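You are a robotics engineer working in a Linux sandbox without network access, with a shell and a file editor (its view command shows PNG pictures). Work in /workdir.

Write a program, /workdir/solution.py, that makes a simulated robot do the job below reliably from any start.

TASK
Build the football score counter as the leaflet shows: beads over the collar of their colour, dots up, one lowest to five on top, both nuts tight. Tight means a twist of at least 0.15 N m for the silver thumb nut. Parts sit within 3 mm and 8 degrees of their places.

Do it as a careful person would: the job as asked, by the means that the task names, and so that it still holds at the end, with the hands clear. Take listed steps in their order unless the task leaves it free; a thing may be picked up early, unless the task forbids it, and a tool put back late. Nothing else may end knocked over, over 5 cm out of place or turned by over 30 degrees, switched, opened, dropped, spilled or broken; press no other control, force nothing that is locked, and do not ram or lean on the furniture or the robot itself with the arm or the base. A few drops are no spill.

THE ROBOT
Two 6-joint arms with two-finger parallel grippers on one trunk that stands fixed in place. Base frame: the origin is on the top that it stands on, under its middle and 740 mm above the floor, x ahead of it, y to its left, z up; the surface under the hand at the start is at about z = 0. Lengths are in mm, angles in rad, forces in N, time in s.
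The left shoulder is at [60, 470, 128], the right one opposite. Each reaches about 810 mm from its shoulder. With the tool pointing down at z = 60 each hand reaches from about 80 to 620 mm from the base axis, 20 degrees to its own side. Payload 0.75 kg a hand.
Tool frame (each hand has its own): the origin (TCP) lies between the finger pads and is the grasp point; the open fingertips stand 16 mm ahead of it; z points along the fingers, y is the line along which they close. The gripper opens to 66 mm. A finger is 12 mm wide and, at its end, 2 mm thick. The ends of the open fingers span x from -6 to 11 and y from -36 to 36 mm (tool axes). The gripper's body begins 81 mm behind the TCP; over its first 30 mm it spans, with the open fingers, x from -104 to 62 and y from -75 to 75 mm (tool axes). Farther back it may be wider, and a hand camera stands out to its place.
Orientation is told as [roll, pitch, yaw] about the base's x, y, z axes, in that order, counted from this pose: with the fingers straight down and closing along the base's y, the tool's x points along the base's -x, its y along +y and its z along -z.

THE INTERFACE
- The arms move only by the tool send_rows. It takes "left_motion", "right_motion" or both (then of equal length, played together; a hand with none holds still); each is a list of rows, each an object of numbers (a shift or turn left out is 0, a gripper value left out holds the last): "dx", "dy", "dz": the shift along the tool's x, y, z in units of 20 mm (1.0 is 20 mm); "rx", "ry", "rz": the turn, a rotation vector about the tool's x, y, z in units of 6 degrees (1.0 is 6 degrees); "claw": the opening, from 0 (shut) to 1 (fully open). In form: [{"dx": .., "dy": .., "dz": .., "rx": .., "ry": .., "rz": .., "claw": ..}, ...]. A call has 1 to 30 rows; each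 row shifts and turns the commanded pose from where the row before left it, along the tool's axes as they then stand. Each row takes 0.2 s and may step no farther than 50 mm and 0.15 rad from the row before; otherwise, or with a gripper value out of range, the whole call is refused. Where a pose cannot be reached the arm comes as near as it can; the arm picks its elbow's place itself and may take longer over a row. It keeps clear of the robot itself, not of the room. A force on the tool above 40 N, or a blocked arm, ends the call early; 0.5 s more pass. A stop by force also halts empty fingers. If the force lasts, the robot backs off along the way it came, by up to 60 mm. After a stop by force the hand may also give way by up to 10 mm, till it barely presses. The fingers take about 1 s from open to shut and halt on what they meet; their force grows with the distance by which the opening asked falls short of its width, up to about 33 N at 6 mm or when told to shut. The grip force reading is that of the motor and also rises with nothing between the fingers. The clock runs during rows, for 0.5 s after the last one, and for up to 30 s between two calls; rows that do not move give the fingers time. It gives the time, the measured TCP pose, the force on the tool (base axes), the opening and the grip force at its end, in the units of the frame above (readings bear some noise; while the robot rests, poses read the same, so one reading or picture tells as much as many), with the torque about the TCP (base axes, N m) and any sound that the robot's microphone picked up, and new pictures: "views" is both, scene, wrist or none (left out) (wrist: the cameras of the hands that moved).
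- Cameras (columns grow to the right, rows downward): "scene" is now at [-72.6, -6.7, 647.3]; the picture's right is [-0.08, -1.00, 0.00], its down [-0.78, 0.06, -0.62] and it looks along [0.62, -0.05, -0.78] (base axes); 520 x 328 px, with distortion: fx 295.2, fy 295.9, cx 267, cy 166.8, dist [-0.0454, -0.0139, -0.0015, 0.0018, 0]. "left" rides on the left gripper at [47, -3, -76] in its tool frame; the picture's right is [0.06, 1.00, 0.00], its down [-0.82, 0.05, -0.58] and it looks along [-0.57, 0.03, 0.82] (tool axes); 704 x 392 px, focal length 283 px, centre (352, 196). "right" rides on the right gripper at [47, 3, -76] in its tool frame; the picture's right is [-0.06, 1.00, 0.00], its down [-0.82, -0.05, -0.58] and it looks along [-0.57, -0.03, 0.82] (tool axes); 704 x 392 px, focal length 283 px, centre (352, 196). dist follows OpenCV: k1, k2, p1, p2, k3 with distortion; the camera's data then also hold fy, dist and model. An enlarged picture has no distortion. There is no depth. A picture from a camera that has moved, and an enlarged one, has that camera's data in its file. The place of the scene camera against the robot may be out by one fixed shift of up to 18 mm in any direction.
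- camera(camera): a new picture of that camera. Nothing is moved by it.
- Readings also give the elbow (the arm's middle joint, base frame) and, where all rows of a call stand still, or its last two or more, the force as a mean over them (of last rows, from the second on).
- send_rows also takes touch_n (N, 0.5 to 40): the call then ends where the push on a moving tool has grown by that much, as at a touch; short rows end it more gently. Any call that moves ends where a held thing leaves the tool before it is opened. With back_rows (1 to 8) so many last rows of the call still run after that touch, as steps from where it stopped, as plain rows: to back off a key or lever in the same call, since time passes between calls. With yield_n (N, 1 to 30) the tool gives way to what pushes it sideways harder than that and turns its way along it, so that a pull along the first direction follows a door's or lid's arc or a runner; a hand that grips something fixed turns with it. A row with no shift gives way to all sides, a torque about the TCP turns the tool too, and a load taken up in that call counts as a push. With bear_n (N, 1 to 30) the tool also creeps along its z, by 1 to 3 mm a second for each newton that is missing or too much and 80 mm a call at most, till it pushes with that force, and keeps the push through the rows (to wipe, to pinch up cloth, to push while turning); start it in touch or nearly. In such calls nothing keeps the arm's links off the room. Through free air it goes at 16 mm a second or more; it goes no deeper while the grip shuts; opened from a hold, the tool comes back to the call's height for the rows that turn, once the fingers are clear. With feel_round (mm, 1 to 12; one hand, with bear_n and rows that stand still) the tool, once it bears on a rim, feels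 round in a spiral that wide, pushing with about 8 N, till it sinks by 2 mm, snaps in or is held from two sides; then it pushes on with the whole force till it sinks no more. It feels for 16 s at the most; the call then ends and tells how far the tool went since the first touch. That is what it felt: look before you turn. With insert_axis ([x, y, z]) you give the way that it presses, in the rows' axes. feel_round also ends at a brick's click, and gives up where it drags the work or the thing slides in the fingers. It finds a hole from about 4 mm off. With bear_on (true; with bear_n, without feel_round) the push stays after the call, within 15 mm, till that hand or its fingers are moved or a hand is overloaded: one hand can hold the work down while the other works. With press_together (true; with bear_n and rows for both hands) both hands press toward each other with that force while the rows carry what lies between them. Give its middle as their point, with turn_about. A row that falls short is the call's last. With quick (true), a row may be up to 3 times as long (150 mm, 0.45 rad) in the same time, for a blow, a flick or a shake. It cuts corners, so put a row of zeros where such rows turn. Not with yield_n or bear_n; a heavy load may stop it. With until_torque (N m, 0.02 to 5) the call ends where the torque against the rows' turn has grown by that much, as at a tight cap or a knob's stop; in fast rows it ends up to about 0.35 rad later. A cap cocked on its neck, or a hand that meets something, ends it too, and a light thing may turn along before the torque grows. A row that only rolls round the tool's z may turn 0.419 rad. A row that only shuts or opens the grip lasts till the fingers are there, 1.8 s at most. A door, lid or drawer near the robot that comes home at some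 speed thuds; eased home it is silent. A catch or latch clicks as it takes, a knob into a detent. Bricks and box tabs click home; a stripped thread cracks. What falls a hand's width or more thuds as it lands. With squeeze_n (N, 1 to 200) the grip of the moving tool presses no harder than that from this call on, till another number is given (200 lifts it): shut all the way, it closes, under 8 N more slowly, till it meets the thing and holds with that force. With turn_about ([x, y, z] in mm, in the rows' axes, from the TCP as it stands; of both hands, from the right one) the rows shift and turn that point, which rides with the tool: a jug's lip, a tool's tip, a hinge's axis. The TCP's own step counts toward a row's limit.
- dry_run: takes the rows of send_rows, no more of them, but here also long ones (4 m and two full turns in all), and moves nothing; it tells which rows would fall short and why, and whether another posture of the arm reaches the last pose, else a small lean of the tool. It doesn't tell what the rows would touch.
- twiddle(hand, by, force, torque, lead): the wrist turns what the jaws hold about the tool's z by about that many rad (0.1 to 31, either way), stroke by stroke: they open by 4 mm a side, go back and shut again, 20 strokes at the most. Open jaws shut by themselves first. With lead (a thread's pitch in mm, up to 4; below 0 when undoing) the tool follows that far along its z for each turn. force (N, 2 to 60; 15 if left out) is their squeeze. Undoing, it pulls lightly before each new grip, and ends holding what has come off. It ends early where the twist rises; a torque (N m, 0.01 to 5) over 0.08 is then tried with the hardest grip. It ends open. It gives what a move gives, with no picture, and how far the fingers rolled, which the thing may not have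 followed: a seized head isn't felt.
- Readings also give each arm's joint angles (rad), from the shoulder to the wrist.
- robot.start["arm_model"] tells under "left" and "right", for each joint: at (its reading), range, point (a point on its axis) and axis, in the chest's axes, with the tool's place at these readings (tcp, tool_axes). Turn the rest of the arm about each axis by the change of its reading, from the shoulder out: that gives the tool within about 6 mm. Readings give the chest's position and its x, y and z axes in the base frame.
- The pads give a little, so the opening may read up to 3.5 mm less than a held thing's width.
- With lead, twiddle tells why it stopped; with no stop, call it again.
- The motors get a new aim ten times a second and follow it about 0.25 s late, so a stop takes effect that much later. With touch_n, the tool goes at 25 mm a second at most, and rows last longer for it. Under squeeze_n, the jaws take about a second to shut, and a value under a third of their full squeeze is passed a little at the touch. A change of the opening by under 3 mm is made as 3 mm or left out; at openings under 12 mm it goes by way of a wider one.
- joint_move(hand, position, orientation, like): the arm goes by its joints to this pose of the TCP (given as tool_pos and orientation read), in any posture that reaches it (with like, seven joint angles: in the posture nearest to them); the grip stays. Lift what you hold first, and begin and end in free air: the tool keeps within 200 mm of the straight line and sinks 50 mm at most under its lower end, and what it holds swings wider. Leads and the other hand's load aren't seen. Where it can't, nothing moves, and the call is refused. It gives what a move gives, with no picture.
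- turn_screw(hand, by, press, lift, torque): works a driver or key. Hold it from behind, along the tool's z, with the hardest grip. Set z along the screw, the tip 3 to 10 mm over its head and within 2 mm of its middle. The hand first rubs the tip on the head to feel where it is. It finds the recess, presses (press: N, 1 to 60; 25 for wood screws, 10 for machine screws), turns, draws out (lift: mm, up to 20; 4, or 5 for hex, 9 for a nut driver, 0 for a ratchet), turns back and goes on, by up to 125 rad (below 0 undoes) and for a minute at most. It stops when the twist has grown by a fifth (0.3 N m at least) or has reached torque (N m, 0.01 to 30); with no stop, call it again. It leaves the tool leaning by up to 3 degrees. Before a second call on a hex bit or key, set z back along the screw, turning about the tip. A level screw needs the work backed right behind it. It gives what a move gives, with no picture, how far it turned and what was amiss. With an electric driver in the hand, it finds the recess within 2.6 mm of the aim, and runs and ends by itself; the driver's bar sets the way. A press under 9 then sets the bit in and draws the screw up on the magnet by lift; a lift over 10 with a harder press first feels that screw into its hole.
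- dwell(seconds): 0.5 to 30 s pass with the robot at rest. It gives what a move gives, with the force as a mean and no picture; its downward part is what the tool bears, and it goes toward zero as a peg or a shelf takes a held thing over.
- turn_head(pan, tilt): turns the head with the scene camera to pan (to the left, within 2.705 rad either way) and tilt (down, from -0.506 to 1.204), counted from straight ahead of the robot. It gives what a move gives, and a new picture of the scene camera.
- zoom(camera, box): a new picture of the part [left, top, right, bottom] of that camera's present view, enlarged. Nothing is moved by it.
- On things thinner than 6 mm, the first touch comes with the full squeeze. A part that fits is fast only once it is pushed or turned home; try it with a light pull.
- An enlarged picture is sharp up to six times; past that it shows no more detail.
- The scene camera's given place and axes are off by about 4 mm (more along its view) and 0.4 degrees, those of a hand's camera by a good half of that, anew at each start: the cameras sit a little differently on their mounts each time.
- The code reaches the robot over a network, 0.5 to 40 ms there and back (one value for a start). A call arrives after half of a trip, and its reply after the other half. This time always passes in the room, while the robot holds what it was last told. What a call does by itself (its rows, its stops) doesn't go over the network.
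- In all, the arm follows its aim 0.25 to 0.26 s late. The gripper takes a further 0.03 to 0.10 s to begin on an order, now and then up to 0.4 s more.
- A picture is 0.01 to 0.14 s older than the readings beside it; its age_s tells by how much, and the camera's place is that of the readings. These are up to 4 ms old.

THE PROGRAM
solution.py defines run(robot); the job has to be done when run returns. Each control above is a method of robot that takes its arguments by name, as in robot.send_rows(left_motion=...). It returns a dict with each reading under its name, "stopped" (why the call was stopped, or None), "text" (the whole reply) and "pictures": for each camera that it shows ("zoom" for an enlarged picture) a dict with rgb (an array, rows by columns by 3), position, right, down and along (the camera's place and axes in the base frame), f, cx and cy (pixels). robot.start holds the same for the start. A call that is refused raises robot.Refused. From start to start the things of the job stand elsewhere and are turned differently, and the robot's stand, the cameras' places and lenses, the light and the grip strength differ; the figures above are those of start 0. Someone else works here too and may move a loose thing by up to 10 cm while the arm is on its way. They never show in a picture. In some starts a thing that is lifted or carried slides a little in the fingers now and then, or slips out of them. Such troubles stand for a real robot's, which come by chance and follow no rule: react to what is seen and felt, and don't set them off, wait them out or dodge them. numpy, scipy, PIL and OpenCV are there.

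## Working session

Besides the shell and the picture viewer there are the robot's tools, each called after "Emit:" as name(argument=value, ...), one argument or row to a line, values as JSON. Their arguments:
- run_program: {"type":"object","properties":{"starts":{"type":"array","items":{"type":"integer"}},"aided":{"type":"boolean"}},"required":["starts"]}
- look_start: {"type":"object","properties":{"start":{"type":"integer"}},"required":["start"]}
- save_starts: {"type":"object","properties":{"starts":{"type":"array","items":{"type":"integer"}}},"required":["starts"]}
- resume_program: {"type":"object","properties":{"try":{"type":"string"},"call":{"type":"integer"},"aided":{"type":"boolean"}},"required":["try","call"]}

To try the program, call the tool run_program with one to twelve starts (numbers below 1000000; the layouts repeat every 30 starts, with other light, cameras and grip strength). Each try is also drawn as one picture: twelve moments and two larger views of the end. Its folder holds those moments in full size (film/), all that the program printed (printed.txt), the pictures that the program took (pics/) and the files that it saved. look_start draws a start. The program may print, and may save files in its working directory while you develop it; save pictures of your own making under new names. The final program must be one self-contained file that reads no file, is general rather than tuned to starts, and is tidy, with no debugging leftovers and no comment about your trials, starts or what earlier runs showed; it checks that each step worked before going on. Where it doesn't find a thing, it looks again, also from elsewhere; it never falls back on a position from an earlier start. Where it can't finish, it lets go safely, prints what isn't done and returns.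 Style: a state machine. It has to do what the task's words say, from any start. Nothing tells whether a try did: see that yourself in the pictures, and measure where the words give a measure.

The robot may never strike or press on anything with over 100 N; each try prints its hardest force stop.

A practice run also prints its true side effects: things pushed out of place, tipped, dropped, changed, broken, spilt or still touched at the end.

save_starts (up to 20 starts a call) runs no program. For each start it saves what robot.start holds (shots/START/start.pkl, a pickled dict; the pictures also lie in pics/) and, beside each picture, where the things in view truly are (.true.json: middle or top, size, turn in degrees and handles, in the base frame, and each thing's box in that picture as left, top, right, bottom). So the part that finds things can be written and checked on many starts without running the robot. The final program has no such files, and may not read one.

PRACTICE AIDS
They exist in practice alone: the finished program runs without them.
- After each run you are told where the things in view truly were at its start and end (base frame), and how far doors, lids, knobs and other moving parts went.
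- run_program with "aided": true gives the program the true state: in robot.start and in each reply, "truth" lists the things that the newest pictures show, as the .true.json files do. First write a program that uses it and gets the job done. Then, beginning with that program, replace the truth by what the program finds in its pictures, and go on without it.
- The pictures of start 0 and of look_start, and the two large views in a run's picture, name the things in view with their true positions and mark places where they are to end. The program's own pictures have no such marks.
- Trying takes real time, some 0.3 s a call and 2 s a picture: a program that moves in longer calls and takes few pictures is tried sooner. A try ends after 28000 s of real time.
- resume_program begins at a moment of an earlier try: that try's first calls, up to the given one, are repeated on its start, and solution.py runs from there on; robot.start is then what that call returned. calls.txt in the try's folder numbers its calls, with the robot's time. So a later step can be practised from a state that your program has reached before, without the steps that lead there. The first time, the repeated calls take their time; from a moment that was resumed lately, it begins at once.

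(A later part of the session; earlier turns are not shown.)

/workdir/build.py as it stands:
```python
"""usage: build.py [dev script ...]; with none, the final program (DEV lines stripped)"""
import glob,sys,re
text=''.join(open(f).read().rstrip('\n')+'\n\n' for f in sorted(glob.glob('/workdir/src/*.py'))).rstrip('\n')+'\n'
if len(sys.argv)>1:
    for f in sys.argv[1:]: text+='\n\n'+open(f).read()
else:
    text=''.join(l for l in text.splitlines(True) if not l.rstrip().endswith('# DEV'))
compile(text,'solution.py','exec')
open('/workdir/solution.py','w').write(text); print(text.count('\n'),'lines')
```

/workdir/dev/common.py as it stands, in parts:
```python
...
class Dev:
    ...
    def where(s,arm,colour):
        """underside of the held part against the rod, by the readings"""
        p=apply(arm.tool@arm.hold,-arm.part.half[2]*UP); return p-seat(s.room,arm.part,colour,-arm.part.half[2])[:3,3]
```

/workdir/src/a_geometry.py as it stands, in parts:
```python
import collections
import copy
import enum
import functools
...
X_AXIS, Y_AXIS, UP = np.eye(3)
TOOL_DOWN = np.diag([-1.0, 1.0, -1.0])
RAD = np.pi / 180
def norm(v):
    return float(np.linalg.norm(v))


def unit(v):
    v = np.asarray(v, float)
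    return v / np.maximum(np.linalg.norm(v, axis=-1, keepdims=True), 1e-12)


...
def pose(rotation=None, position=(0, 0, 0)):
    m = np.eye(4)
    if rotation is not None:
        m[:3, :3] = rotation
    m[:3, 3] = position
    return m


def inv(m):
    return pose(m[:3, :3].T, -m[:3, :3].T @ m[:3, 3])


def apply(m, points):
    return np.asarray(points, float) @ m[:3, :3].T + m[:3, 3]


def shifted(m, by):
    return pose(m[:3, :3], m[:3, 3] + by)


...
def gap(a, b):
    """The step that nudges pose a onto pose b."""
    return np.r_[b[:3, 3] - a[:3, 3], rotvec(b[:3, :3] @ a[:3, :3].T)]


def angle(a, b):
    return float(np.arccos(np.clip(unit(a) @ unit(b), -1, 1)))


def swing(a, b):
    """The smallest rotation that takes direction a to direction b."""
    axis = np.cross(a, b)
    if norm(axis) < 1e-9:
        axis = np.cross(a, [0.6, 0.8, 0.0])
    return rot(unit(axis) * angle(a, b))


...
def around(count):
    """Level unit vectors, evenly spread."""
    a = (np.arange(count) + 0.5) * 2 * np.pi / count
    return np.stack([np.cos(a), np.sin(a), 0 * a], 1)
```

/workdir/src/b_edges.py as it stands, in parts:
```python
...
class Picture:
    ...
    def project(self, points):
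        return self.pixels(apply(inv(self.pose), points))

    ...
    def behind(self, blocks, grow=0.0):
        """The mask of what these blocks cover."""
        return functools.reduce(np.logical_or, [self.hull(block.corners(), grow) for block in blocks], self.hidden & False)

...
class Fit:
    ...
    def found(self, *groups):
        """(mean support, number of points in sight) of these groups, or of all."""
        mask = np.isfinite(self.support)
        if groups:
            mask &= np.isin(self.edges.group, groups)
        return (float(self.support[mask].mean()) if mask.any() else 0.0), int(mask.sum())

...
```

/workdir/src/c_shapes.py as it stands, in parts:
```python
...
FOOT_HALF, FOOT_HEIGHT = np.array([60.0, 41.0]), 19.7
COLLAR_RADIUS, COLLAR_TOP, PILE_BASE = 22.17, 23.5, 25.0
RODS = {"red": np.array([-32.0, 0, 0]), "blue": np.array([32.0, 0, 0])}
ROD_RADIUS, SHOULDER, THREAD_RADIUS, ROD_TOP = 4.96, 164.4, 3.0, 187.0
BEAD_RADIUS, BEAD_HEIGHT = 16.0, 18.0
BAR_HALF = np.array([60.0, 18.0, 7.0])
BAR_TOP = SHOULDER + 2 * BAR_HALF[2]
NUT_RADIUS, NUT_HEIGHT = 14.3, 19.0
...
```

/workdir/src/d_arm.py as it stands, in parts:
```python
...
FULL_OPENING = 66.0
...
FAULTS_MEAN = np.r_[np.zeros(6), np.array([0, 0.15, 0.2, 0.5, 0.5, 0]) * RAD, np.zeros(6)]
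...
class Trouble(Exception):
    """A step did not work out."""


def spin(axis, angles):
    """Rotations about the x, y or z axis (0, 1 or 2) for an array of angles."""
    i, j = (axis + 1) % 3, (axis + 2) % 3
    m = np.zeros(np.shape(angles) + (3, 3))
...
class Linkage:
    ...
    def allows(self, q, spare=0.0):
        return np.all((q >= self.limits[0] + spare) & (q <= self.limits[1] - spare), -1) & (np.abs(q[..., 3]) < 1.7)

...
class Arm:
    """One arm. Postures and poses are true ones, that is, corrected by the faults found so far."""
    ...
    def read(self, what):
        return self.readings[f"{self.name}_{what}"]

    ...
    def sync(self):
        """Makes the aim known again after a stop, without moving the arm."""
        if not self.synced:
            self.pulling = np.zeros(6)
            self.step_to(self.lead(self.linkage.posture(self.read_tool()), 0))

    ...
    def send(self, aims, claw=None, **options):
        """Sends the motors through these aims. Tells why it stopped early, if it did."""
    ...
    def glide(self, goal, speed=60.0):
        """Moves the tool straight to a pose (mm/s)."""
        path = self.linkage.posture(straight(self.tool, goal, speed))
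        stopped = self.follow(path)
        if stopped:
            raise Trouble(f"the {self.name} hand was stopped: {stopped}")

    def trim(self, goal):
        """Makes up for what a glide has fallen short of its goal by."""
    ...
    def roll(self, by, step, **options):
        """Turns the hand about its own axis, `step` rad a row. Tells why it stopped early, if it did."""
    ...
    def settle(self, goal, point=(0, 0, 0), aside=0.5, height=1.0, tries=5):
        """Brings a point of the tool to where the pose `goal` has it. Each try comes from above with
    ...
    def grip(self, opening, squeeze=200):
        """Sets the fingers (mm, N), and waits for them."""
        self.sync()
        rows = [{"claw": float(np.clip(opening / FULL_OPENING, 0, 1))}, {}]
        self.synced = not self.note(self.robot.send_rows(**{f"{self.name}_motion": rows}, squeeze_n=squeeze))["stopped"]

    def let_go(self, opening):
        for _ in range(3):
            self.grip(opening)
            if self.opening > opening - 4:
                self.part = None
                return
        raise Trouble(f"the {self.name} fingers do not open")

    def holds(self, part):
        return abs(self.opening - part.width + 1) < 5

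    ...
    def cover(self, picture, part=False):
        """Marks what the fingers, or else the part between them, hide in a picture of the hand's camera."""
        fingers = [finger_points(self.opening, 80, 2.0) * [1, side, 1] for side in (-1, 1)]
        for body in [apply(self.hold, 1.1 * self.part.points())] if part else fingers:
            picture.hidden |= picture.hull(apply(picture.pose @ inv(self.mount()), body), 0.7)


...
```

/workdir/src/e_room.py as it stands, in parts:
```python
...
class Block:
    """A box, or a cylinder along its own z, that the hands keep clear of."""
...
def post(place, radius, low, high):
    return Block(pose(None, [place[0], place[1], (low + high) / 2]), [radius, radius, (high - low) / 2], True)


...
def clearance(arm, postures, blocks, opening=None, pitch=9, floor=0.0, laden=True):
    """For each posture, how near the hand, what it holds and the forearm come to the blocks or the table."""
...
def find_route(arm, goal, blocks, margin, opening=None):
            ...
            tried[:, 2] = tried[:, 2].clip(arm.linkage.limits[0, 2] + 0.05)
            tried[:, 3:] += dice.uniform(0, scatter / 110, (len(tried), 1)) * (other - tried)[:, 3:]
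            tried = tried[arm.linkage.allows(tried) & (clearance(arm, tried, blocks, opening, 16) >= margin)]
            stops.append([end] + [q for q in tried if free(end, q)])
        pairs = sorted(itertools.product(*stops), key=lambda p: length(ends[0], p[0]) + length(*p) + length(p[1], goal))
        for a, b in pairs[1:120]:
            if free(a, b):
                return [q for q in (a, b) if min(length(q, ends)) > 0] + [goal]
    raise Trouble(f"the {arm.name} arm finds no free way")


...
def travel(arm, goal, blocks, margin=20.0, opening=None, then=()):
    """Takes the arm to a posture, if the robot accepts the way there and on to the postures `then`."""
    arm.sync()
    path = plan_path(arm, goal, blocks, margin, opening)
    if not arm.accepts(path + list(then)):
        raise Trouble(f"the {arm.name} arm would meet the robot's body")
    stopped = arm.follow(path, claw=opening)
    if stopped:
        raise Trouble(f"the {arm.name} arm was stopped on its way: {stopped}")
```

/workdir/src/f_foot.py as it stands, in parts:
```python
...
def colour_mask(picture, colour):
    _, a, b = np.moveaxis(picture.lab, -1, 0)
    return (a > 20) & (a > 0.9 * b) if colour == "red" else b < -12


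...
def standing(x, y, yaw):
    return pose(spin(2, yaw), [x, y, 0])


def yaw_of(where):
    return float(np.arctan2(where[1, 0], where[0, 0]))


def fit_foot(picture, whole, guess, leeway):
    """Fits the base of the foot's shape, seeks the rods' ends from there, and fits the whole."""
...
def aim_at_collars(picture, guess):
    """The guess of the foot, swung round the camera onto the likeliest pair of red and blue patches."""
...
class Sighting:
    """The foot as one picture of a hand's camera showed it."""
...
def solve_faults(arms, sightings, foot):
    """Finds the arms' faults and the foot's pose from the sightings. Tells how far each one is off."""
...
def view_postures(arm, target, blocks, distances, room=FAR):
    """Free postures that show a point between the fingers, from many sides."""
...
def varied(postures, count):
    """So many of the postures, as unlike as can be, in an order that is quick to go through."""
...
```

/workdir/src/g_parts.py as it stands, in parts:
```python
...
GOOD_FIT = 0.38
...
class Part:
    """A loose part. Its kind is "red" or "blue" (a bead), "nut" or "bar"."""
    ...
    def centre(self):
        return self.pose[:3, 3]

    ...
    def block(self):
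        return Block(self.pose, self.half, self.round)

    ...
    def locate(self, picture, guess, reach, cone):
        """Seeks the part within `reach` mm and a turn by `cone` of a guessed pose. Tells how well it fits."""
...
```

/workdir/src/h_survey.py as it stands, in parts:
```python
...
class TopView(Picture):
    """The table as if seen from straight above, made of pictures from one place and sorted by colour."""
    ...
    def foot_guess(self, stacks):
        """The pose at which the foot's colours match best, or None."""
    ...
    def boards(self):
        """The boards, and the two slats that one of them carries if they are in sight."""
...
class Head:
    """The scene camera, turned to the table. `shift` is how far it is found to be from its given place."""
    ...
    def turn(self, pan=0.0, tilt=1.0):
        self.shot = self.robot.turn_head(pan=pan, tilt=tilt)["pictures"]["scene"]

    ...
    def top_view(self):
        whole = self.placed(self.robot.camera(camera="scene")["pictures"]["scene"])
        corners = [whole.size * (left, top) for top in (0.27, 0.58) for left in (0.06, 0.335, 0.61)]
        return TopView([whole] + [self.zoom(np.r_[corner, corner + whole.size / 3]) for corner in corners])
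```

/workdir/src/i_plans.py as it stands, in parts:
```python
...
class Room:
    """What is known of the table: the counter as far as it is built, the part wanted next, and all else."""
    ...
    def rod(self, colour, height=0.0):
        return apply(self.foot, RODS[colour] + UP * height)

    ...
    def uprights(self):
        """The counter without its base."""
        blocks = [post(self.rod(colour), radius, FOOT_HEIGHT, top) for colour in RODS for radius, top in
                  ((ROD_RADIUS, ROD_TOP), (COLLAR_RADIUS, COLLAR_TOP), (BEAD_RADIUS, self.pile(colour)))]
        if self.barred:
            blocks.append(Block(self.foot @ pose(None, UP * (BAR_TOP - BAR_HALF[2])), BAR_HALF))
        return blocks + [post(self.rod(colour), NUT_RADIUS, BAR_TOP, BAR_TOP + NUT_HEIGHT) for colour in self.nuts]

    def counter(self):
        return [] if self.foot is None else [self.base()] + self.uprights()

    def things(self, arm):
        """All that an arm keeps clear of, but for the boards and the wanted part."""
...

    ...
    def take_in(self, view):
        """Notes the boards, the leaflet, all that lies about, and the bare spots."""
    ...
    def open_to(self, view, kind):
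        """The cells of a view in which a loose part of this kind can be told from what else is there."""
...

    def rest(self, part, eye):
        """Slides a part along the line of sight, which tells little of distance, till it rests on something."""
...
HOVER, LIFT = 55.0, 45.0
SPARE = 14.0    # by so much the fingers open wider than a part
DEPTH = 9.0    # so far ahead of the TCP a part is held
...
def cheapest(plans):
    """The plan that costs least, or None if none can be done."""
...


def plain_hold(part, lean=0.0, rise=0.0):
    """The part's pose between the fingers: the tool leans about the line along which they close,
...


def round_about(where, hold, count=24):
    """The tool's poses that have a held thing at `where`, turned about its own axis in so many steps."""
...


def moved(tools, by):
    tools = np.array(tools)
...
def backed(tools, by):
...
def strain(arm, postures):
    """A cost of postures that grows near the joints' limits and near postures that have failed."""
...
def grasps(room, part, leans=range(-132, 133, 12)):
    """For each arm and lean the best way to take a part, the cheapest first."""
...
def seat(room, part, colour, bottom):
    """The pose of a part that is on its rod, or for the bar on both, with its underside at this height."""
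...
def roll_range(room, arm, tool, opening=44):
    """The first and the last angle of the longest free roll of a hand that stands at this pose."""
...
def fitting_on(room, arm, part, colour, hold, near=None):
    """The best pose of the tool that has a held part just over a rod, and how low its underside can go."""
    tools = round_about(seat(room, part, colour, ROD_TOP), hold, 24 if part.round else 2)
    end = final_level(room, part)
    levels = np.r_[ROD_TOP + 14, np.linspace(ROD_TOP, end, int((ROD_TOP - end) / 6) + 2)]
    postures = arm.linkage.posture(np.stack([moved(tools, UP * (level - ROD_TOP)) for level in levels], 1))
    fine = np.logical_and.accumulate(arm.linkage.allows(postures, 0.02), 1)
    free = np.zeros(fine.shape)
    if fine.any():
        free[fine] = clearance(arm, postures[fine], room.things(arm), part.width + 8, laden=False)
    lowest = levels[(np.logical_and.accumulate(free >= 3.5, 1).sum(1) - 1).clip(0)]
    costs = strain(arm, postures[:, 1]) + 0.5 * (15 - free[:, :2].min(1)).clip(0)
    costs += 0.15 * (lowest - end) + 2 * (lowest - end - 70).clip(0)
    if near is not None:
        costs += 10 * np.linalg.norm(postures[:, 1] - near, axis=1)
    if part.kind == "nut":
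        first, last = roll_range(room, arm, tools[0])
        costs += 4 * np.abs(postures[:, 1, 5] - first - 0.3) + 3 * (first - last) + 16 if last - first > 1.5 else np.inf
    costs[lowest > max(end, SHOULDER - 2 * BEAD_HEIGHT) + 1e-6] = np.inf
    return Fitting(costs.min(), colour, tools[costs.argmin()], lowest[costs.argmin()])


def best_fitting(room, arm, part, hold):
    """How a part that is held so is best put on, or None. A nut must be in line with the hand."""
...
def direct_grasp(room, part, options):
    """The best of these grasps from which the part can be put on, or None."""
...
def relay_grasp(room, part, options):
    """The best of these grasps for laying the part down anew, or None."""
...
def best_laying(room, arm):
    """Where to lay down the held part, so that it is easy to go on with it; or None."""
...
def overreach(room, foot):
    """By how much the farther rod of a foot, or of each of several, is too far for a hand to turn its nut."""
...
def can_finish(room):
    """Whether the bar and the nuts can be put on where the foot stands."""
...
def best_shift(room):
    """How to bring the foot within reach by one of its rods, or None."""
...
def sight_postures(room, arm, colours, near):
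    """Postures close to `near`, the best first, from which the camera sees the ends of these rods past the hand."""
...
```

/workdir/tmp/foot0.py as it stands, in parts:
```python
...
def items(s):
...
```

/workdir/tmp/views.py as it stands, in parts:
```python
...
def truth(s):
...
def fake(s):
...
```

```bash
cd /workdir && cat > src/j_skills.py <<'E'

# ---------------------------------------------------------------- looks and moves that the job is made of

SEATED_NUT = BAR_TOP + NUT_HEIGHT / 2 + 0.6
TIGHT = 0.32    # the twist that is read, of which the wrist's friction takes a little


def park(room, arm):
    """Takes an arm aside, out of the scene camera's view of the table."""
    goal = arm.linkage.posture(pose(TOOL_DOWN, [280, 430 * np.sign(arm.linkage.shoulder[1]), 250]))
    if np.abs(goal - arm.posture).max() > 0.08:
        travel(arm, goal, room.blocks(arm))


def rise(room, arm, height=ROD_TOP + 30):
    """Lifts the hand straight up, as far toward this height as it is free to go."""
    tools = moved(np.tile(arm.tool, (12, 1, 1)), np.linspace(0, height - arm.tool[2, 3], 12)[:, None] * UP)
    postures = arm.linkage.posture(tools)
    free = clearance(arm, postures, room.things(arm), pitch=16)
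    count = np.logical_and.accumulate(arm.linkage.allows(postures, 0.05) & (free >= min(free[0] - 1, 15))).sum()
    if count and tools[count - 1, 2, 3] > arm.tool[2, 3] + 20:
        arm.glide(tools[count - 1], 130)


def search(room, view, look, wanted, passed):
    """The wanted part as a view and enlarged pictures show it, else a bead whose dots do not show, else None."""
    guesses = view.guesses(wanted.kind, room.open_to(view, wanted.kind))
    stuck = [] if wanted.kind == "nut" else [seat(room, wanted, wanted.kind, SHOULDER + 8)]
    unread = None
    for guess in guesses + stuck:
        if sum(norm((guess[:3, 3] - place)[:2]) < 15 for place in passed) > 1:
            continue
        part, on_table = Part(wanted.kind, guess), guess[2, 3] < SHOULDER
        picture = look(guess[:3, 3], 60 if part.round else 150)
        picture.hidden |= picture.behind(room.uprights() * bool(on_table), 1)
        quality = part.locate(picture, guess, 16, {"nut": np.pi, "bar": 0.6}.get(part.kind, 1.6))
        log("  seen", part.kind, part.dots, part.centre, "tilt", part.tilt / RAD, "q", quality)  # DEV
        if quality > 0.5:
            if on_table:
                room.rest(part, picture.eye)
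            if part.dots == wanted.dots:
                return part
            unread = unread or (None if part.dots else part)
    return unread


def straightened(part):
    """Sets a round part upright where it seems to lean so little that it must lie flat."""
    if part.round and part.tilt < 9 * RAD:
        part.pose = pose(swing(part.pose[:3, 2], UP) @ part.pose[:3, :3], part.centre)


def look_closely(arm, part, reach):
    """Finds a part near the hand anew. Tells whether it is there."""
    guess, dots = part.pose, part.dots
    picture = arm.look(part.centre, 45 + 2 * reach) if part.round else arm.look()
    quality = part.locate(picture, guess, reach, 0.45)
    log("  close", part, "by", part.centre - guess[:3, 3], "tilt", part.tilt / RAD, "turned", angle(part.pose[:3, 2], guess[:3, 2]) / RAD, "q", quality)  # DEV
    if quality < GOOD_FIT:
        part.pose, part.dots = guess, dots
    return quality >= GOOD_FIT


def regauge(arm):
    """Measures how the part sits in the fingers."""
    part, before = arm.part, arm.hold
    part.pose = arm.tool @ before
    if not (arm.holds(part) and (look_closely(arm, part, 7) or look_closely(arm, part, 18))):
        raise Trouble(f"{part} is not in the fingers as it should be")
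    arm.hold = inv(arm.tool) @ part.pose
    if part.kind == "nut" and angle(arm.hold[:3, 2], before[:3, 2]) < 3.5 * RAD:
        arm.hold[:3, :3] = before[:3, :3]
    log("  hold", arm.hold[:3, 3], "axis", arm.hold[:3, 2] / RAD, "open", arm.opening, "force", arm.read("grasp_force"))  # DEV


def sight_foot(room, arm, picture, colours):
    """Corrects the foot's place by a picture of the hand's camera, so that the ends of these rods come out right."""
    fit = fit_foot(picture, room.foot_shape, room.foot, [4, 4, 1, 0.004, 0.004, 0.04])
    tip = np.mean([RODS[colour] for colour in colours], 0) + ROD_TOP * UP
    log("  foot by", apply(fit.pose, tip) - apply(room.foot, tip), gap(room.foot, fit.pose)[5] / RAD, np.array([fit.found(g) for g in ("tip", "rod", "box", "collar")]).T.ravel())  # DEV
    if fit.found("tip")[0] < 0.3 or fit.quality() < 0.4:
        return False
    level = standing(0, 0, yaw_of(fit.pose))
    room.foot = shifted(level, (apply(fit.pose, tip) - apply(level, tip)) * [1, 1, 0])
    return True


def bead_shows(room, picture, foot, colour, count):
    """Whether the far rim of a rod's bead with this number shows; None where it would not stand out."""
    seen = copy.copy(room)
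    seen.foot, seen.stacks = foot, {**room.stacks, colour: count - 1}
    nearest = min(RODS, key=lambda c: norm(seen.rod(c) - picture.eye))
    blocks = [block for block in seen.uprights() if nearest != colour or block.half[0] == ROD_RADIUS
              or norm((block.pose[:3, 3] - seen.rod(colour))[:2]) < 1]
    rim = seen.rod(colour, PILE_BASE + count * BEAD_HEIGHT - 1) + np.concatenate([r * around(48) for r in (13.6, 14.3)])
    column, row = np.rint(picture.project(rim)).clip(0, picture.size - 1).astype(int).T
    clear = ~picture.behind(blocks, 1.5)[row, column]
    log("  rim", colour, count, clear.sum(), colour_mask(picture, colour)[row, column][clear].sum())  # DEV
    return bool(colour_mask(picture, colour)[row, column][clear].mean() > 0.5) if clear.sum() >= 6 else None


def seat_error(head, part, where):
    """How far above its seat `where` the scene camera sees a part; infinite if it is not on the rods."""
    picture = head.look(where[:3, 3], 60 if part.round else 150)
    quality = part.locate(picture, where, 9, 0.3)
    (_, height), *_ = np.linalg.lstsq(np.c_[part.centre - picture.eye, -UP], where[:3, 3] - picture.eye, rcond=None)
    aside = norm(np.cross(unit(part.centre - picture.eye), where[:3, 3] + height * UP - picture.eye))
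    log("  seat", part, "height", height, "aside", aside, "tilt", part.tilt / RAD, "q", quality)  # DEV
    return height if quality > 0.42 and aside < 4 and part.tilt < (12 if part.round else 4) * RAD else np.inf


def underside(arm):
    return (arm.tool @ arm.hold)[2, 3] - arm.part.half[2]


def grip_nut(room, arm, colour, nut, angle_wanted, squeeze):
    """Lets go of a nut that is on its rod, rolls to this angle of the wrist, and takes it anew."""
    arm.synced = False
    arm.let_go(42)
    arm.roll(angle_wanted - arm.posture[5], 0.4)
    if not look_closely(arm, nut, 6) or norm((nut.centre - room.rod(colour))[:2]) > 12:
        raise Trouble("the nut is not on its rod")
    room.foot = shifted(room.foot, (nut.centre - room.rod(colour)) * [1, 1, 0])
    nut.pose = pose(None, nut.centre)
    goal = nearest_turn(round_about(nut.pose, plain_hold(nut), 360), arm.tool)
    miss = gap(arm.tool, goal)
    if norm(miss[:2]) > 1.3 or abs(miss[2]) > 2.5 or norm(miss[3:]) > 1.5 * RAD:
        arm.settle(goal, DEPTH * UP, 1.0, 2.0, 3)
    arm.grip(0, squeeze)
    log("  nut z", nut.centre[2], "miss", miss[:3], gap(arm.tool, goal)[:3], "open", arm.opening, "J6", arm.posture[5])  # DEV
    if not arm.holds(nut):
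        raise Trouble("the fingers have missed the nut")


def nearest_turn(tools, to):
    return tools[np.argmax((tools[:, :3, :3] * to[:3, :3]).sum((1, 2)))]


def twist_home(arm, press):
    """Bears down on a nut, which keeps the foot from turning along, and turns it bit by bit. Tells the twist."""
    arm.send(arm.linkage.posture([moved(arm.aim, -share * press * UP) for share in (0.25, 0.5, 0.75, 1)]))
    twists = [0.0, 0.0]
    for _ in range(22):
        arm.roll(0.04, 0.02)
        twists.append(float(arm.read("torque")[2]))
        if min(twists[-2:]) > TIGHT - 0.03 or twists[-1] > TIGHT + 0.08:
            break
    log("  twists", np.array(twists[2:]), "F", arm.read("wrist_force"))  # DEV
    return float(np.convolve(twists, [0.5, 0.5]).max())
E
cat > src/k_job.py <<'E'

# ---------------------------------------------------------------- the job

MOST_SETBACKS = 12    # in any one step


class State(enum.Enum):
    """The states of the job; each is handled by the method of Job that has its name."""

    LOOK_AROUND, CALIBRATE, SURVEY, SHIFT_FOOT, FIND_PART, CHOOSE_GRASP, PICK = range(7)
    LAY_DOWN, AIM, THREAD, START_NUT, REACH_NUT, RUN_DOWN, TIGHTEN, RECOVER, GIVE_UP, END = range(7, 17)


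class Job:
    def __init__(self, robot):
        readings = {key: value for key, value in robot.start.items() if key != "pictures"}
        self.arms = [Arm(robot, name, readings) for name in ("left", "right")]
        self.head, self.room = Head(robot), Room(self.arms)
        self.view, self.calibrated = None, False
        self.arm, self.plan = self.arms[0], None    # the arm at work, and what it is to do
        self.unchecked, self.released = None, False    # a part that was taken up, and whether it was put on
        self.nut, self.strokes, self.tight = None, 0, []
        self.setbacks, self.misses, self.passed = 0, 0, []

    def run(self):
        state, why = State.LOOK_AROUND, None
        while state is not State.END:
            log(round(self.arm.readings["time_s"]), state.name)  # DEV
            try:
                state = getattr(self, state.name.lower())()
            except (Trouble, self.arm.robot.Refused) as trouble:
                log("TROUBLE", round(self.arm.readings["time_s"]), state.name, self.wanted(), trouble, loud=True)  # DEV
                self.setbacks, why = self.setbacks + 1, trouble
                state = State.END if state is State.GIVE_UP else State.RECOVER
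            if self.setbacks > MOST_SETBACKS and state is State.RECOVER:
                state = State.GIVE_UP
        left = self.left_to_do()
        print(f"Not done ({why}): {', '.join(left)}." if left else "The score counter is built and both nuts are tight.")

    # ---- what is to be done

    def wanted(self):
        """The part that the leaflet asks for next."""
        colour = min(RODS, key=self.room.stacks.get)
        if self.room.stacks[colour] < 5:
            return Part(colour, None, self.room.stacks[colour] + 1)
        return Part("nut" if self.room.barred else "bar", None)

    def left_to_do(self):
        beads = [f"{colour} bead {dots}" for dots in range(1, 6) for colour in RODS if dots > self.room.stacks[colour]]
        nuts = [f"a tight nut on the {colour} rod" for colour in RODS if colour not in self.tight]
        return beads + ["the end bar"] * (not self.room.barred) + nuts

    def step_done(self):
        self.setbacks, self.passed = 0, []
        for arm in self.arms:
            arm.failed = []

    # ---- looking

    def see_foot(self, leeway):
        """Parks the arms and views the table. Gives an enlarged picture of the foot, and its pose in that."""
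        for arm in self.arms:
            park(self.room, arm)
        self.head.turn((0, 0.25, -0.25)[self.misses % 3])
        self.view = self.head.top_view()
        for guess in (lambda: self.room.foot, lambda: self.view.foot_guess(self.room.stacks)):
            guess = guess()
            if guess is not None:
                picture = self.head.look(guess[:3, 3] + 85 * UP, 230)
                fit = fit_foot(picture, self.room.foot_shape, guess, [12, 12, leeway, 0.01, 0.01, 0.1])
                log("  scene foot", gap(guess, fit.pose)[:3], gap(guess, fit.pose)[3:] / RAD, np.array([fit.found(g)[0] for g in ("tip", "rod", "box", "collar")]))  # DEV
                if min(fit.found("box")[0], fit.found("collar")[0]) > 0.5:
                    return picture, fit.pose
        self.misses += 1
        raise Trouble("the foot is not to be seen")

    def viewpoints(self):
        """Views of the table, each with the means to enlarge it: the head's, then the hands' from several places."""
        yield self.view, self.head.look
        for self.arm in self.arms:
            side = np.sign(self.arm.linkage.shoulder[1])
            for target in ((420, 60 * side, 0), (200, 60 * side, 0), (330, 330 * side, 0)):
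                postures = view_postures(self.arm, np.array(target, float), self.room.blocks(self.arm), (340,))
                if len(postures):
                    costs = strain(self.arm, postures) - 0.03 * self.arm.linkage.tool(postures)[:, 2, 3]
                    travel(self.arm, postures[costs.argmin()], self.room.blocks(self.arm), opening=FULL_OPENING)
                    yield TopView([self.arm.look()]), self.arm.look
            park(self.room, self.arm)

    def look_around(self):
        """Finds the foot and what stands about, well enough for the arms to come near."""
        self.room.foot = None
        _, foot = self.see_foot(15)
        self.head.shift[2] -= foot[2, 3]
        self.room.foot, self.view = standing(*foot[:2, 3], yaw_of(foot)), self.head.top_view()
        self.room.take_in(self.view)
        return State.CALIBRATE

    def calibrate(self):
        """Learns the faults of the arms and of all cameras by looking at the foot from many sides."""
        room, sightings, first = self.room, [], self.room.foot
        for arm in self.arms:
            arm.faults = FAULTS_MEAN.copy()
        for self.arm in self.arms:
            arm = self.arm
            blocks = room.blocks(arm) + [post(room.rod(colour), 25, 0, ROD_TOP + 15) for colour in RODS]
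            for posture in varied(view_postures(arm, room.foot[:3, 3] + 70 * UP, blocks, (260 + 12 * (self.setbacks % 3),)), 5):
                with contextlib.suppress(Blocked):
                    travel(arm, posture, blocks, 28)
                    picture = arm.look()
                    fit = fit_foot(picture, room.foot_shape, aim_at_collars(picture, room.foot), [20, 20, 20, 0.05, 0.05, 0.1])
                    log("  view", arm.name, fit.quality())  # DEV
                    if fit.quality() > 0.45:
                        sightings.append(Sighting(arm, picture, fit))
                        room.foot, off = solve_faults(self.arms, sightings, room.foot)
            if sum(sighting.arm is arm for sighting in sightings) < 4 - self.setbacks // 3 or off.max() > 2.5:
                raise Trouble(f"the {arm.name} hand's camera does not show the foot as expected")
            park(room, arm)
        fit = fit_foot(self.head.look(first[:3, 3] + 85 * UP, 230), room.foot_shape, first, [12, 12, 3, 0.01, 0.01, 0.1])
        if fit.quality() < 0.5 or norm(gap(first, fit.pose)[:2]) > 3:
            raise Trouble("the foot has been moved")
        self.head.shift += apply(room.foot, FOOT_HEIGHT * UP) - apply(fit.pose, FOOT_HEIGHT * UP)
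        log("  off", off, "shift", self.head.shift, "foot", room.foot[:2, 3], yaw_of(room.foot) / RAD)  # DEV
        self.calibrated = True
        self.step_done()
        return State.SURVEY

    def survey(self):
        """Looks the table over, checks the last step, and decides what comes next."""
        room = self.room
        room.part = None
        picture, foot = self.see_foot(1.5)
        seen = standing(*apply(foot, FOOT_HEIGHT * UP)[:2], yaw_of(foot))
        if norm(gap(room.foot, seen) * [1, 1, 0, 0, 0, 80]) > 2.5:
            room.foot = seen
        room.take_in(self.view)
        if self.arm.part:
            return State.AIM
        self.check(picture, foot)
        if not self.left_to_do():
            return State.END
        untouched = not any(room.stacks.values())
        if (untouched and not self.setbacks and overreach(room, room.foot) > 0) or (
                (untouched or self.wanted().kind not in RODS) and not can_finish(room)):
            return State.SHIFT_FOOT
        return State.REACH_NUT if len(room.nuts) > len(self.tight) else State.FIND_PART

    def check(self, picture, foot):
        """Takes note of whether the part last taken up, and the nuts, sit on the counter."""
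        room, part = self.room, self.unchecked
        if part and part.kind in RODS:
            shows = bead_shows(room, picture, foot, part.kind, room.stacks[part.kind] + 1)
            if self.released if shows is None else shows:
                room.stacks[part.kind] += 1
                self.step_done()
        elif part and part.kind == "bar":
            room.barred = seat_error(self.head, part, foot @ pose(None, (SHOULDER + BAR_HALF[2]) * UP)) < 3
            if room.barred:
                self.step_done()
        for colour in RODS if room.barred and part else ():
            error = seat_error(self.head, Part("nut", None), foot @ pose(None, RODS[colour] + SEATED_NUT * UP))
            room.nuts = [c for c in room.nuts if c != colour] + [colour] * bool(error < 12 or colour in self.tight)
        self.unchecked, self.released = None, False

    def find_part(self):
        wanted = self.wanted()
        for view, look in self.viewpoints():
            self.room.part = search(self.room, view, look, wanted, self.passed)
            if self.room.part:
                straightened(self.room.part)
                self.room.take_in(self.view)
                park(self.room, self.arm)
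                return State.CHOOSE_GRASP
        self.misses, self.setbacks, self.passed = self.misses + 1, self.setbacks + 2, []
        raise Trouble(f"{wanted} is not to be seen")

    # ---- taking parts

    def choose_grasp(self):
        room = self.room
        options = grasps(room, room.part)
        self.plan = direct_grasp(room, room.part, options) or relay_grasp(room, room.part, options)
        if not self.plan:
            self.passed += [room.part.centre]
            raise Trouble(f"{room.part} cannot be taken where it lies")
        if self.plan.arm is not self.arm:
            park(room, self.arm)
        self.arm = self.plan.arm
        log("  plan", room.part, room.part.centre, "tilt", room.part.tilt / RAD, self.arm.name, "cost", self.plan.cost, "hold", self.plan.hold[:3, 3], self.plan.hold[:3, 2] / RAD)  # DEV
        return State.PICK

    def pick(self):
        """Comes down on the part, looking twice on the way, grips it and lifts it."""
        room, arm, part, tool = self.room, self.arm, self.room.part, self.plan.tool
        planned, dots, posture = part.pose, part.dots, arm.linkage.posture(tool)
        arm.failed.append(posture)
        travel(arm, arm.linkage.posture(backed(tool, HOVER)), room.blocks(arm), opening=part.width + SPARE, then=[posture])
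        for reach, back in ((18, 16), (6, 0)):
            if not look_closely(arm, part, reach) or part.dots not in (dots, self.wanted().dots):
                self.passed.append(planned[:3, 3])
                raise Trouble(f"{self.wanted()} is not where it was seen")
            straightened(part)
            if back and (norm(part.centre - planned[:3, 3]) > 12 or angle(part.pose[:3, 2], planned[:3, 2]) > 0.25
                         or part.dots != dots) and self.setbacks < 6:
                self.setbacks += 1
                arm.failed.pop()
                return State.CHOOSE_GRASP
            tool = nearest_turn(round_about(part.pose, self.plan.hold, 360 if part.round else 2), tool)
            arm.way_out = backed(tool, HOVER)
            arm.glide(backed(tool, back), 60 if back else 30)
        miss = gap(arm.tool, tool)[:3]  # DEV
        arm.trim(tool)
        log("  miss", miss, gap(arm.tool, tool)[:3])  # DEV
        arm.grip(0)
        if not arm.holds(part):
            raise Trouble(f"the fingers have missed {part}")
        arm.part, arm.hold, arm.way_out = part, inv(arm.tool) @ part.pose, moved(arm.tool, LIFT * UP)
        room.part, self.unchecked = None, part
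        arm.glide(arm.way_out)
        arm.way_out = None
        regauge(arm)
        arm.failed.pop()
        return State.AIM

    def lay_down(self):
        """Lays the held part on a bare spot, from where it can be taken better."""
        room, arm = self.room, self.arm
        self.setbacks += 1
        laying = best_laying(room, arm)
        if not laying:
            raise Trouble(f"there is no place for {arm.part}")
        log("  lay", arm.part, laying.tool[:3, 3], "tilt", angle((laying.tool @ arm.hold)[:3, 2], UP) / RAD, "tool", angle(laying.tool[:3, 2], -UP) / RAD, laying.cost, loud=True)  # DEV
        posture, above = arm.linkage.posture([laying.tool, moved(laying.tool, LIFT * UP)])
        arm.failed.append(posture)
        travel(arm, above, room.blocks(arm), then=[posture])
        arm.way_out = moved(laying.tool, LIFT * UP)
        arm.glide(laying.tool, 35)
        arm.trim(laying.tool)
        arm.let_go(arm.part.width + SPARE)
        arm.glide(backed(laying.tool, HOVER))
        arm.way_out, self.unchecked = None, None
        arm.failed.pop()
        rise(room, arm)
        return State.SURVEY

    # ---- putting parts on

    def aim(self):
        """Carries the held part over its rod, where it measures both anew."""
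        room, arm, part = self.room, self.arm, self.arm.part
        fitting = best_fitting(room, arm, part, arm.hold) if part.dots == self.wanted().dots else None
        if not fitting or len(arm.failed) % 4 == 3:
            return State.LAY_DOWN
        posture, colours = arm.linkage.posture(fitting.tool), [fitting.colour] if part.round else list(RODS)
        arm.failed.append(posture)
        rise(room, arm)
        for sight in sight_postures(room, arm, colours, posture)[:7:3]:
            travel(arm, sight, room.blocks(arm))
            regauge(arm)
            picture = arm.look()
            arm.cover(picture, part=True)
            if sight_foot(room, arm, picture, colours):
                break
        else:
            raise Trouble("the rod is not where it was seen")
        arm.failed.pop()
        if not best_fitting(room, arm, part, arm.hold):
            return State.LAY_DOWN
        self.plan = cheapest([fitting_on(room, arm, part, fitting.colour, arm.hold, posture)])
        if not self.plan:
            raise Trouble(f"{part} has slid in the fingers")
        arm.failed.append(posture)
        log("  fit", self.plan.colour, "cost", self.plan.cost, "lowest", self.plan.lowest, arm.linkage.posture(self.plan.tool))  # DEV
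        travel(arm, arm.linkage.posture(self.over(ROD_TOP + 14)), room.blocks(arm), 12,
               then=arm.linkage.posture([self.over(self.plan.lowest)]))
        arm.way_out = self.over(ROD_TOP + 14)
        arm.glide(self.over(ROD_TOP + 3), 30)
        miss = (arm.tool @ arm.hold - self.plan.tool @ arm.hold)[:2, 3]
        log("  over", miss)  # DEV
        if part.kind not in RODS or norm(miss) > 1.2:
            arm.settle(self.over(ROD_TOP + 3), apply(arm.hold, -part.half[2] * UP), 0.8 if part.kind in RODS else 0.5)
        return State.START_NUT if part.kind == "nut" else State.THREAD

    def over(self, level):
        """The tool's pose that has the underside of the held part at this height on its rod."""
        return moved(self.plan.tool, UP * (level - ROD_TOP))

    def thread(self):
        """Slides a bead down its rod, or the bar onto the rods' shoulders, and lets go."""
        arm, part = self.arm, self.arm.part
        levels = (ROD_TOP - 14, SHOULDER - 14, self.plan.lowest + 1) if part.round else (ROD_TOP - 11, SHOULDER - 1)
        for level in levels:
            arm.glide(self.over(level), 25 if level > SHOULDER - 20 else 50)
            if underside(arm) > level + 2.5:
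                arm.trim(self.over(level))
            log("  down", level, (arm.tool @ arm.hold - self.over(level) @ arm.hold)[:3, 3], arm.read("wrist_force"))  # DEV
            if underside(arm) > level + (6 if part.round else 4.5):
                raise Trouble(f"{part} does not go down")
        if not arm.holds(part):
            raise Trouble(f"{part} has left the fingers")
        arm.let_go(part.width + 10)
        self.released = True
        arm.glide(self.over(ROD_TOP + 22), 90)
        arm.way_out = None
        return State.SURVEY

    def start_nut(self):
        """Sets the nut on the thread and gives it a first turn."""
        room, arm = self.room, self.arm
        arm.glide(self.over(ROD_TOP - 4), 10)
        log("  set", (arm.tool @ arm.hold - self.over(ROD_TOP) @ arm.hold)[:3, 3], arm.read("wrist_force"))  # DEV
        arm.roll(roll_range(room, arm, arm.tool)[1] - arm.posture[5], 0.18)
        log("  turned", (arm.tool @ arm.hold - self.over(ROD_TOP) @ arm.hold)[:3, 3], arm.read("wrist_force"))  # DEV
        self.nut, self.strokes = arm.part, 0
        self.nut.pose, arm.part, arm.way_out = arm.tool @ arm.hold, None, moved(arm.tool, 25 * UP)
        room.nuts.append(self.plan.colour)
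        return State.RUN_DOWN

    def reach_nut(self):
        """Brings an open hand round a nut that is on its rod but not yet tight."""
        room, colour = self.room, next(c for c in self.room.nuts if c not in self.tight)
        self.nut, self.strokes = Part("nut", pose(None, room.rod(colour, SEATED_NUT + 4))), 0
        plans = {arm: fitting_on(room, arm, self.nut, colour, plain_hold(self.nut)) for arm in self.arms}
        self.arm = arm = min(plans, key=lambda a: plans[a].cost)
        self.plan = plans[arm]
        if not np.isfinite(self.plan.cost):
            raise Trouble("the nut is out of reach")
        travel(arm, arm.linkage.posture(self.over(ROD_TOP + 14)), room.blocks(arm), opening=50)
        if not look_closely(arm, self.nut, 12):
            raise Trouble("the nut is not where it was seen")
        arm.way_out = arm.tool
        arm.glide(nearest_turn(round_about(pose(None, self.nut.centre), plain_hold(self.nut), 360), arm.tool), 25)
        return State.RUN_DOWN

    def run_down(self):
        """One stroke with a light grip; it ends early where the nut meets the bar."""
        room, arm = self.room, self.arm
        first, last = roll_range(room, arm, arm.tool)
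        grip_nut(room, arm, self.plan.colour, self.nut, first, 10)
        self.strokes += last - first
        if self.strokes > 90:
            raise Trouble("the nut does not run down")
        stopped = arm.roll(last - arm.posture[5], 0.18, until_torque=0.08)
        log("  stroke to", arm.posture[5], stopped, arm.read("torque"))  # DEV
        arm.way_out = moved(arm.tool, 25 * UP)
        return State.TIGHTEN if stopped or self.strokes > 55 else State.RUN_DOWN

    def tighten(self):
        room, arm, colour = self.room, self.arm, self.plan.colour
        first, last = roll_range(room, arm, arm.tool)
        for press in (8, 13):
            grip_nut(room, arm, colour, self.nut, np.clip(arm.posture[5] - 0.3, first, last - 1.0), 200)
            twist = twist_home(arm, press) if self.nut.centre[2] < SEATED_NUT + 3 else 0.0
            if twist < 0.14:
                return State.RUN_DOWN
            if twist > TIGHT - 0.06:
                break
        if twist < 0.22:
            raise Trouble("the nut cannot be made tight")
        arm.synced = False
        arm.let_go(44)
        self.tight.append(colour)
        self.unchecked = self.nut
        self.step_done()
        arm.glide(arm.way_out)
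        arm.way_out = None
        return State.SURVEY

    def shift_foot(self):
        """Takes the foot by a rod, and slides it to where the hands can stand over both rods."""
        room = self.room
        self.setbacks += 1
        plan = best_shift(room)
        if not plan:
            if can_finish(room) or not any(room.stacks.values()):
                return State.FIND_PART
            raise Trouble("the foot cannot be brought within reach")
        self.arm, arm, held = plan.arm, plan.arm, inv(room.foot) @ plan.tool
        log("  shift", gap(room.foot, plan.foot)[[0, 1, 5]], arm.name, plan.colour, plan.tool[:3, 3], "lean", angle(plan.tool[:3, 2], -UP) / RAD, plan.cost, loud=True)  # DEV
        arm.failed.append(arm.linkage.posture(plan.tool))
        travel(arm, arm.linkage.posture(backed(plan.tool, HOVER)), room.blocks(arm), opening=36, then=arm.failed[-1:])
        fit = fit_foot(arm.look(), room.foot_shape, room.foot, [4, 4, 1, 0.004, 0.004, 0.04])
        log("  foot by", gap(room.foot, fit.pose), fit.found())  # DEV
        if fit.quality() < 0.4:
            raise Trouble("the foot is not where it was seen")
        room.foot = standing(*fit.pose[:2, 3], yaw_of(fit.pose))
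        arm.way_out = backed(room.foot @ held, HOVER)
        arm.glide(room.foot @ held, 40)
        arm.trim(room.foot @ held)
        arm.grip(0)
        if abs(arm.opening - 2 * ROD_RADIUS + 1) > 4:
            raise Trouble("the fingers have missed the rod")
        held = inv(room.foot) @ arm.tool
        try:
            arm.glide(moved(arm.tool, 5 * UP), 15)
            arm.glide(moved(plan.foot @ held, 5 * UP), 25)
            arm.glide(plan.foot @ held, 15)
        finally:
            foot = arm.tool @ inv(held)
            room.foot, arm.way_out = standing(*foot[:2, 3], yaw_of(foot)), backed(arm.tool, HOVER)
        arm.let_go(36)
        arm.glide(arm.way_out)
        arm.way_out = None
        arm.failed.pop()
        rise(room, arm)
        return State.SURVEY

    # ---- when something has gone wrong

    def recover(self):
        """Frees the hand, so that the table can be looked over anew."""
        arm, way_out = self.arm, self.arm.way_out
        arm.synced = False
        arm.sync()
        if arm.part and not arm.holds(arm.part):
            arm.part = None
        if not arm.part:
            arm.let_go(max(arm.opening, 46))
        arm.way_out = None
        if way_out is not None:
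            arm.glide(way_out, 40)
        rise(self.room, arm)
        return State.SURVEY if self.calibrated else State.LOOK_AROUND

    def give_up(self):
        with contextlib.suppress(Trouble):
            self.recover()
            if self.arm.part:
                self.lay_down()
        for arm in self.arms:
            park(self.room, arm)
        return State.END


def run(robot):
    Job(robot).run()
E
python - <<'E'
p='/workdir/src/a_geometry.py'; s=open(p).read()
s=s.replace("import copy\n","import contextlib\nimport copy\n"); open(p,'w').write(s)
p='/workdir/src/d_arm.py'; s=open(p).read()
s=s.replace('''    """A step did not work out."""
''','''    """A step did not work out."""


class Blocked(Trouble):
    """A move was not begun, since there is no way for it."""
'''); open(p,'w').write(s)
p='/workdir/src/e_room.py'; s=open(p).read()
s=s.replace('raise Trouble(f"the {arm.name} arm finds no','raise Blocked(f"the {arm.name} arm finds no').replace('raise Trouble(f"the {arm.name} arm would meet','raise Blocked(f"the {arm.name} arm would meet'); open(p,'w').write(s)
p='/workdir/src/i_plans.py'; s=open(p).read()
s=s.replace('''        costs += 4 * np.abs(postures[:, 1, 5] - first - 0.3) + 3 * (first - last) + 16 if last - first > 1.5 else np.inf
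''','''        costs += 4 * np.abs(postures[:, 1, 5] - first - 0.3) + 3 * (first - last) + 16 if last - first > 1.5 else np.inf
        costs += 0.03 * norm(room.rod(colour) - arm.linkage.shoulder)
'''); open(p,'w').write(s)
p='/workdir/build.py'; s=open(p).read()
s=s.replace("if len(sys.argv)>1:\n    for f in sys.argv[1:]:","if len(sys.argv)>1:\n    for f in [a for a in sys.argv[1:] if a!='dev']:"); open(p,'w').write(s)
E
cat > tmp/t1.py <<'E'
exec(open('/workdir/tmp/views.py').read().split("if __name__")[0])
import time
def log(*a,**k): pass
def room_of(s):
    room=Room(fake(s)); room.clutter=[]
    for a in room.arms:
        q=a.linkage.posture(pose(TOOL_DOWN,[280,430*np.sign(a.linkage.shoulder[1]),250])); a.readings[a.name+'_tool_pos']=a.linkage.tool(q)[:3,3]; a.readings[a.name+'_orientation']=[0,0,0]
    for t in truth(s):
        n=t['name']; c=np.array(t['centre']); W=pose(spin(2,t.get('yaw',0)*RAD),c)
        if 'foot' in n and 'ball' not in n: room.foot=standing(c[0],c[1],t['yaw']*RAD)
        elif 'leaflet' in n: room.leaflet=[Block(W@pose(spin(0,-27*RAD),[0,-96+67+18,-10]),[210,20,155])]
        elif 'board' in n: room.boards.append(Block(pose(W[:3,:3],[c[0],c[1],4]),[110,95,4]) if t['size'][0]>t['size'][1] else Block(pose(W[:3,:3],[c[0],c[1],4]),[95,110,4]))
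        else: room.clutter.append(Block(pose(W[:3,:3],[c[0],c[1],21]),np.r_[np.array(t.get('size',[200,200]))[:2]/2+3,21]))
    return room
if __name__=='__main__':
  for s in range(30):
    room=room_of(s); o=overreach(room,room.foot); t0=time.time(); cf=can_finish(room); t1=time.time()
    if o>0 or not cf:
        p=best_shift(room)
        print(s,'over %.0f'%o,cf,len(room.boards),'foot',room.foot[:2,3],round(yaw_of(room.foot)/RAD),'t %.1f %.1f'%(t1-t0,time.time()-t1),p and (gap(room.foot,p.foot)[[0,1,5]],p.arm.name,p.colour,round(p.tool[2,3]),round(angle(p.tool[:3,2],-UP)/RAD),round(p.cost,1)))
E
python tmp/t1.py
```

```text
0 over 13 False 2 foot [305.  29.] -93 t 0.1 7.6 (array([ -8., -16.,   0.]), 'left', 'red', 98, 40, np.float64(9.1))
2 over 26 False 2 foot [302.   8.] -21 t 0.0 7.3 (array([-16.  ,  32.  ,   0.14]), 'right', 'blue', 98, 40, np.float64(8.9))
8 over 4 True 2 foot [264.  27.] 120 t 0.1 7.1 (array([-8., -8.,  0.]), 'right', 'red', 98, 40, np.float64(9.3))
9 over 35 False 2 foot [346. -32.] 95 t 0.0 7.5 (array([-40.  , -16.  ,   0.42]), 'right', 'red', 123, 20, np.float64(8.8))
15 over 15 False 2 foot [337.  11.] -84 t 0.0 7.2 (array([-24.  ,  -8.  ,  -0.14]), 'left', 'red', 98, 40, np.float64(9.1))
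18 over 55 False 2 foot [356.   1.] 7 t 0.0 7.1 (array([-32.  ,  48.  ,   0.14]), 'left', 'blue', 98, 40, np.float64(9.0))
19 over -64 False 1 foot [161.  62.] 127 t 0.0 0.4 None
20 over 29 False 2 foot [347.  11.] 31 t 0.0 7.2 (array([-32.,  24.,   0.]), 'left', 'blue', 98, 40, np.float64(9.0))
21 over 23 False 2 foot [350. -48.] -164 t 0.0 7.1 (array([-16.  , -16.  ,  -0.28]), 'left', 'red', 98, 40, np.float64(8.5))
22 over 5 True 2 foot [328. -53.] -166 t 0.1 7.0 (array([-8., -8.,  0.]), 'left', 'red', 98, 40, np.float64(8.6))
23 over -64 False 1 foot [189.  46.] 7 t 0.0 0.2 None
24 over 23 False 2 foot [327. -28.] 89 t 0.0 7.8 (array([-16.,  24.,   0.]), 'left', 'blue', 98, 40, np.float64(8.9))
26 over 1 True 2 foot [288. -22.] -96 t 0.1 8.1 (array([0., 8., 0.]), 'right', 'blue', 72, 60, np.float64(8.5))
```

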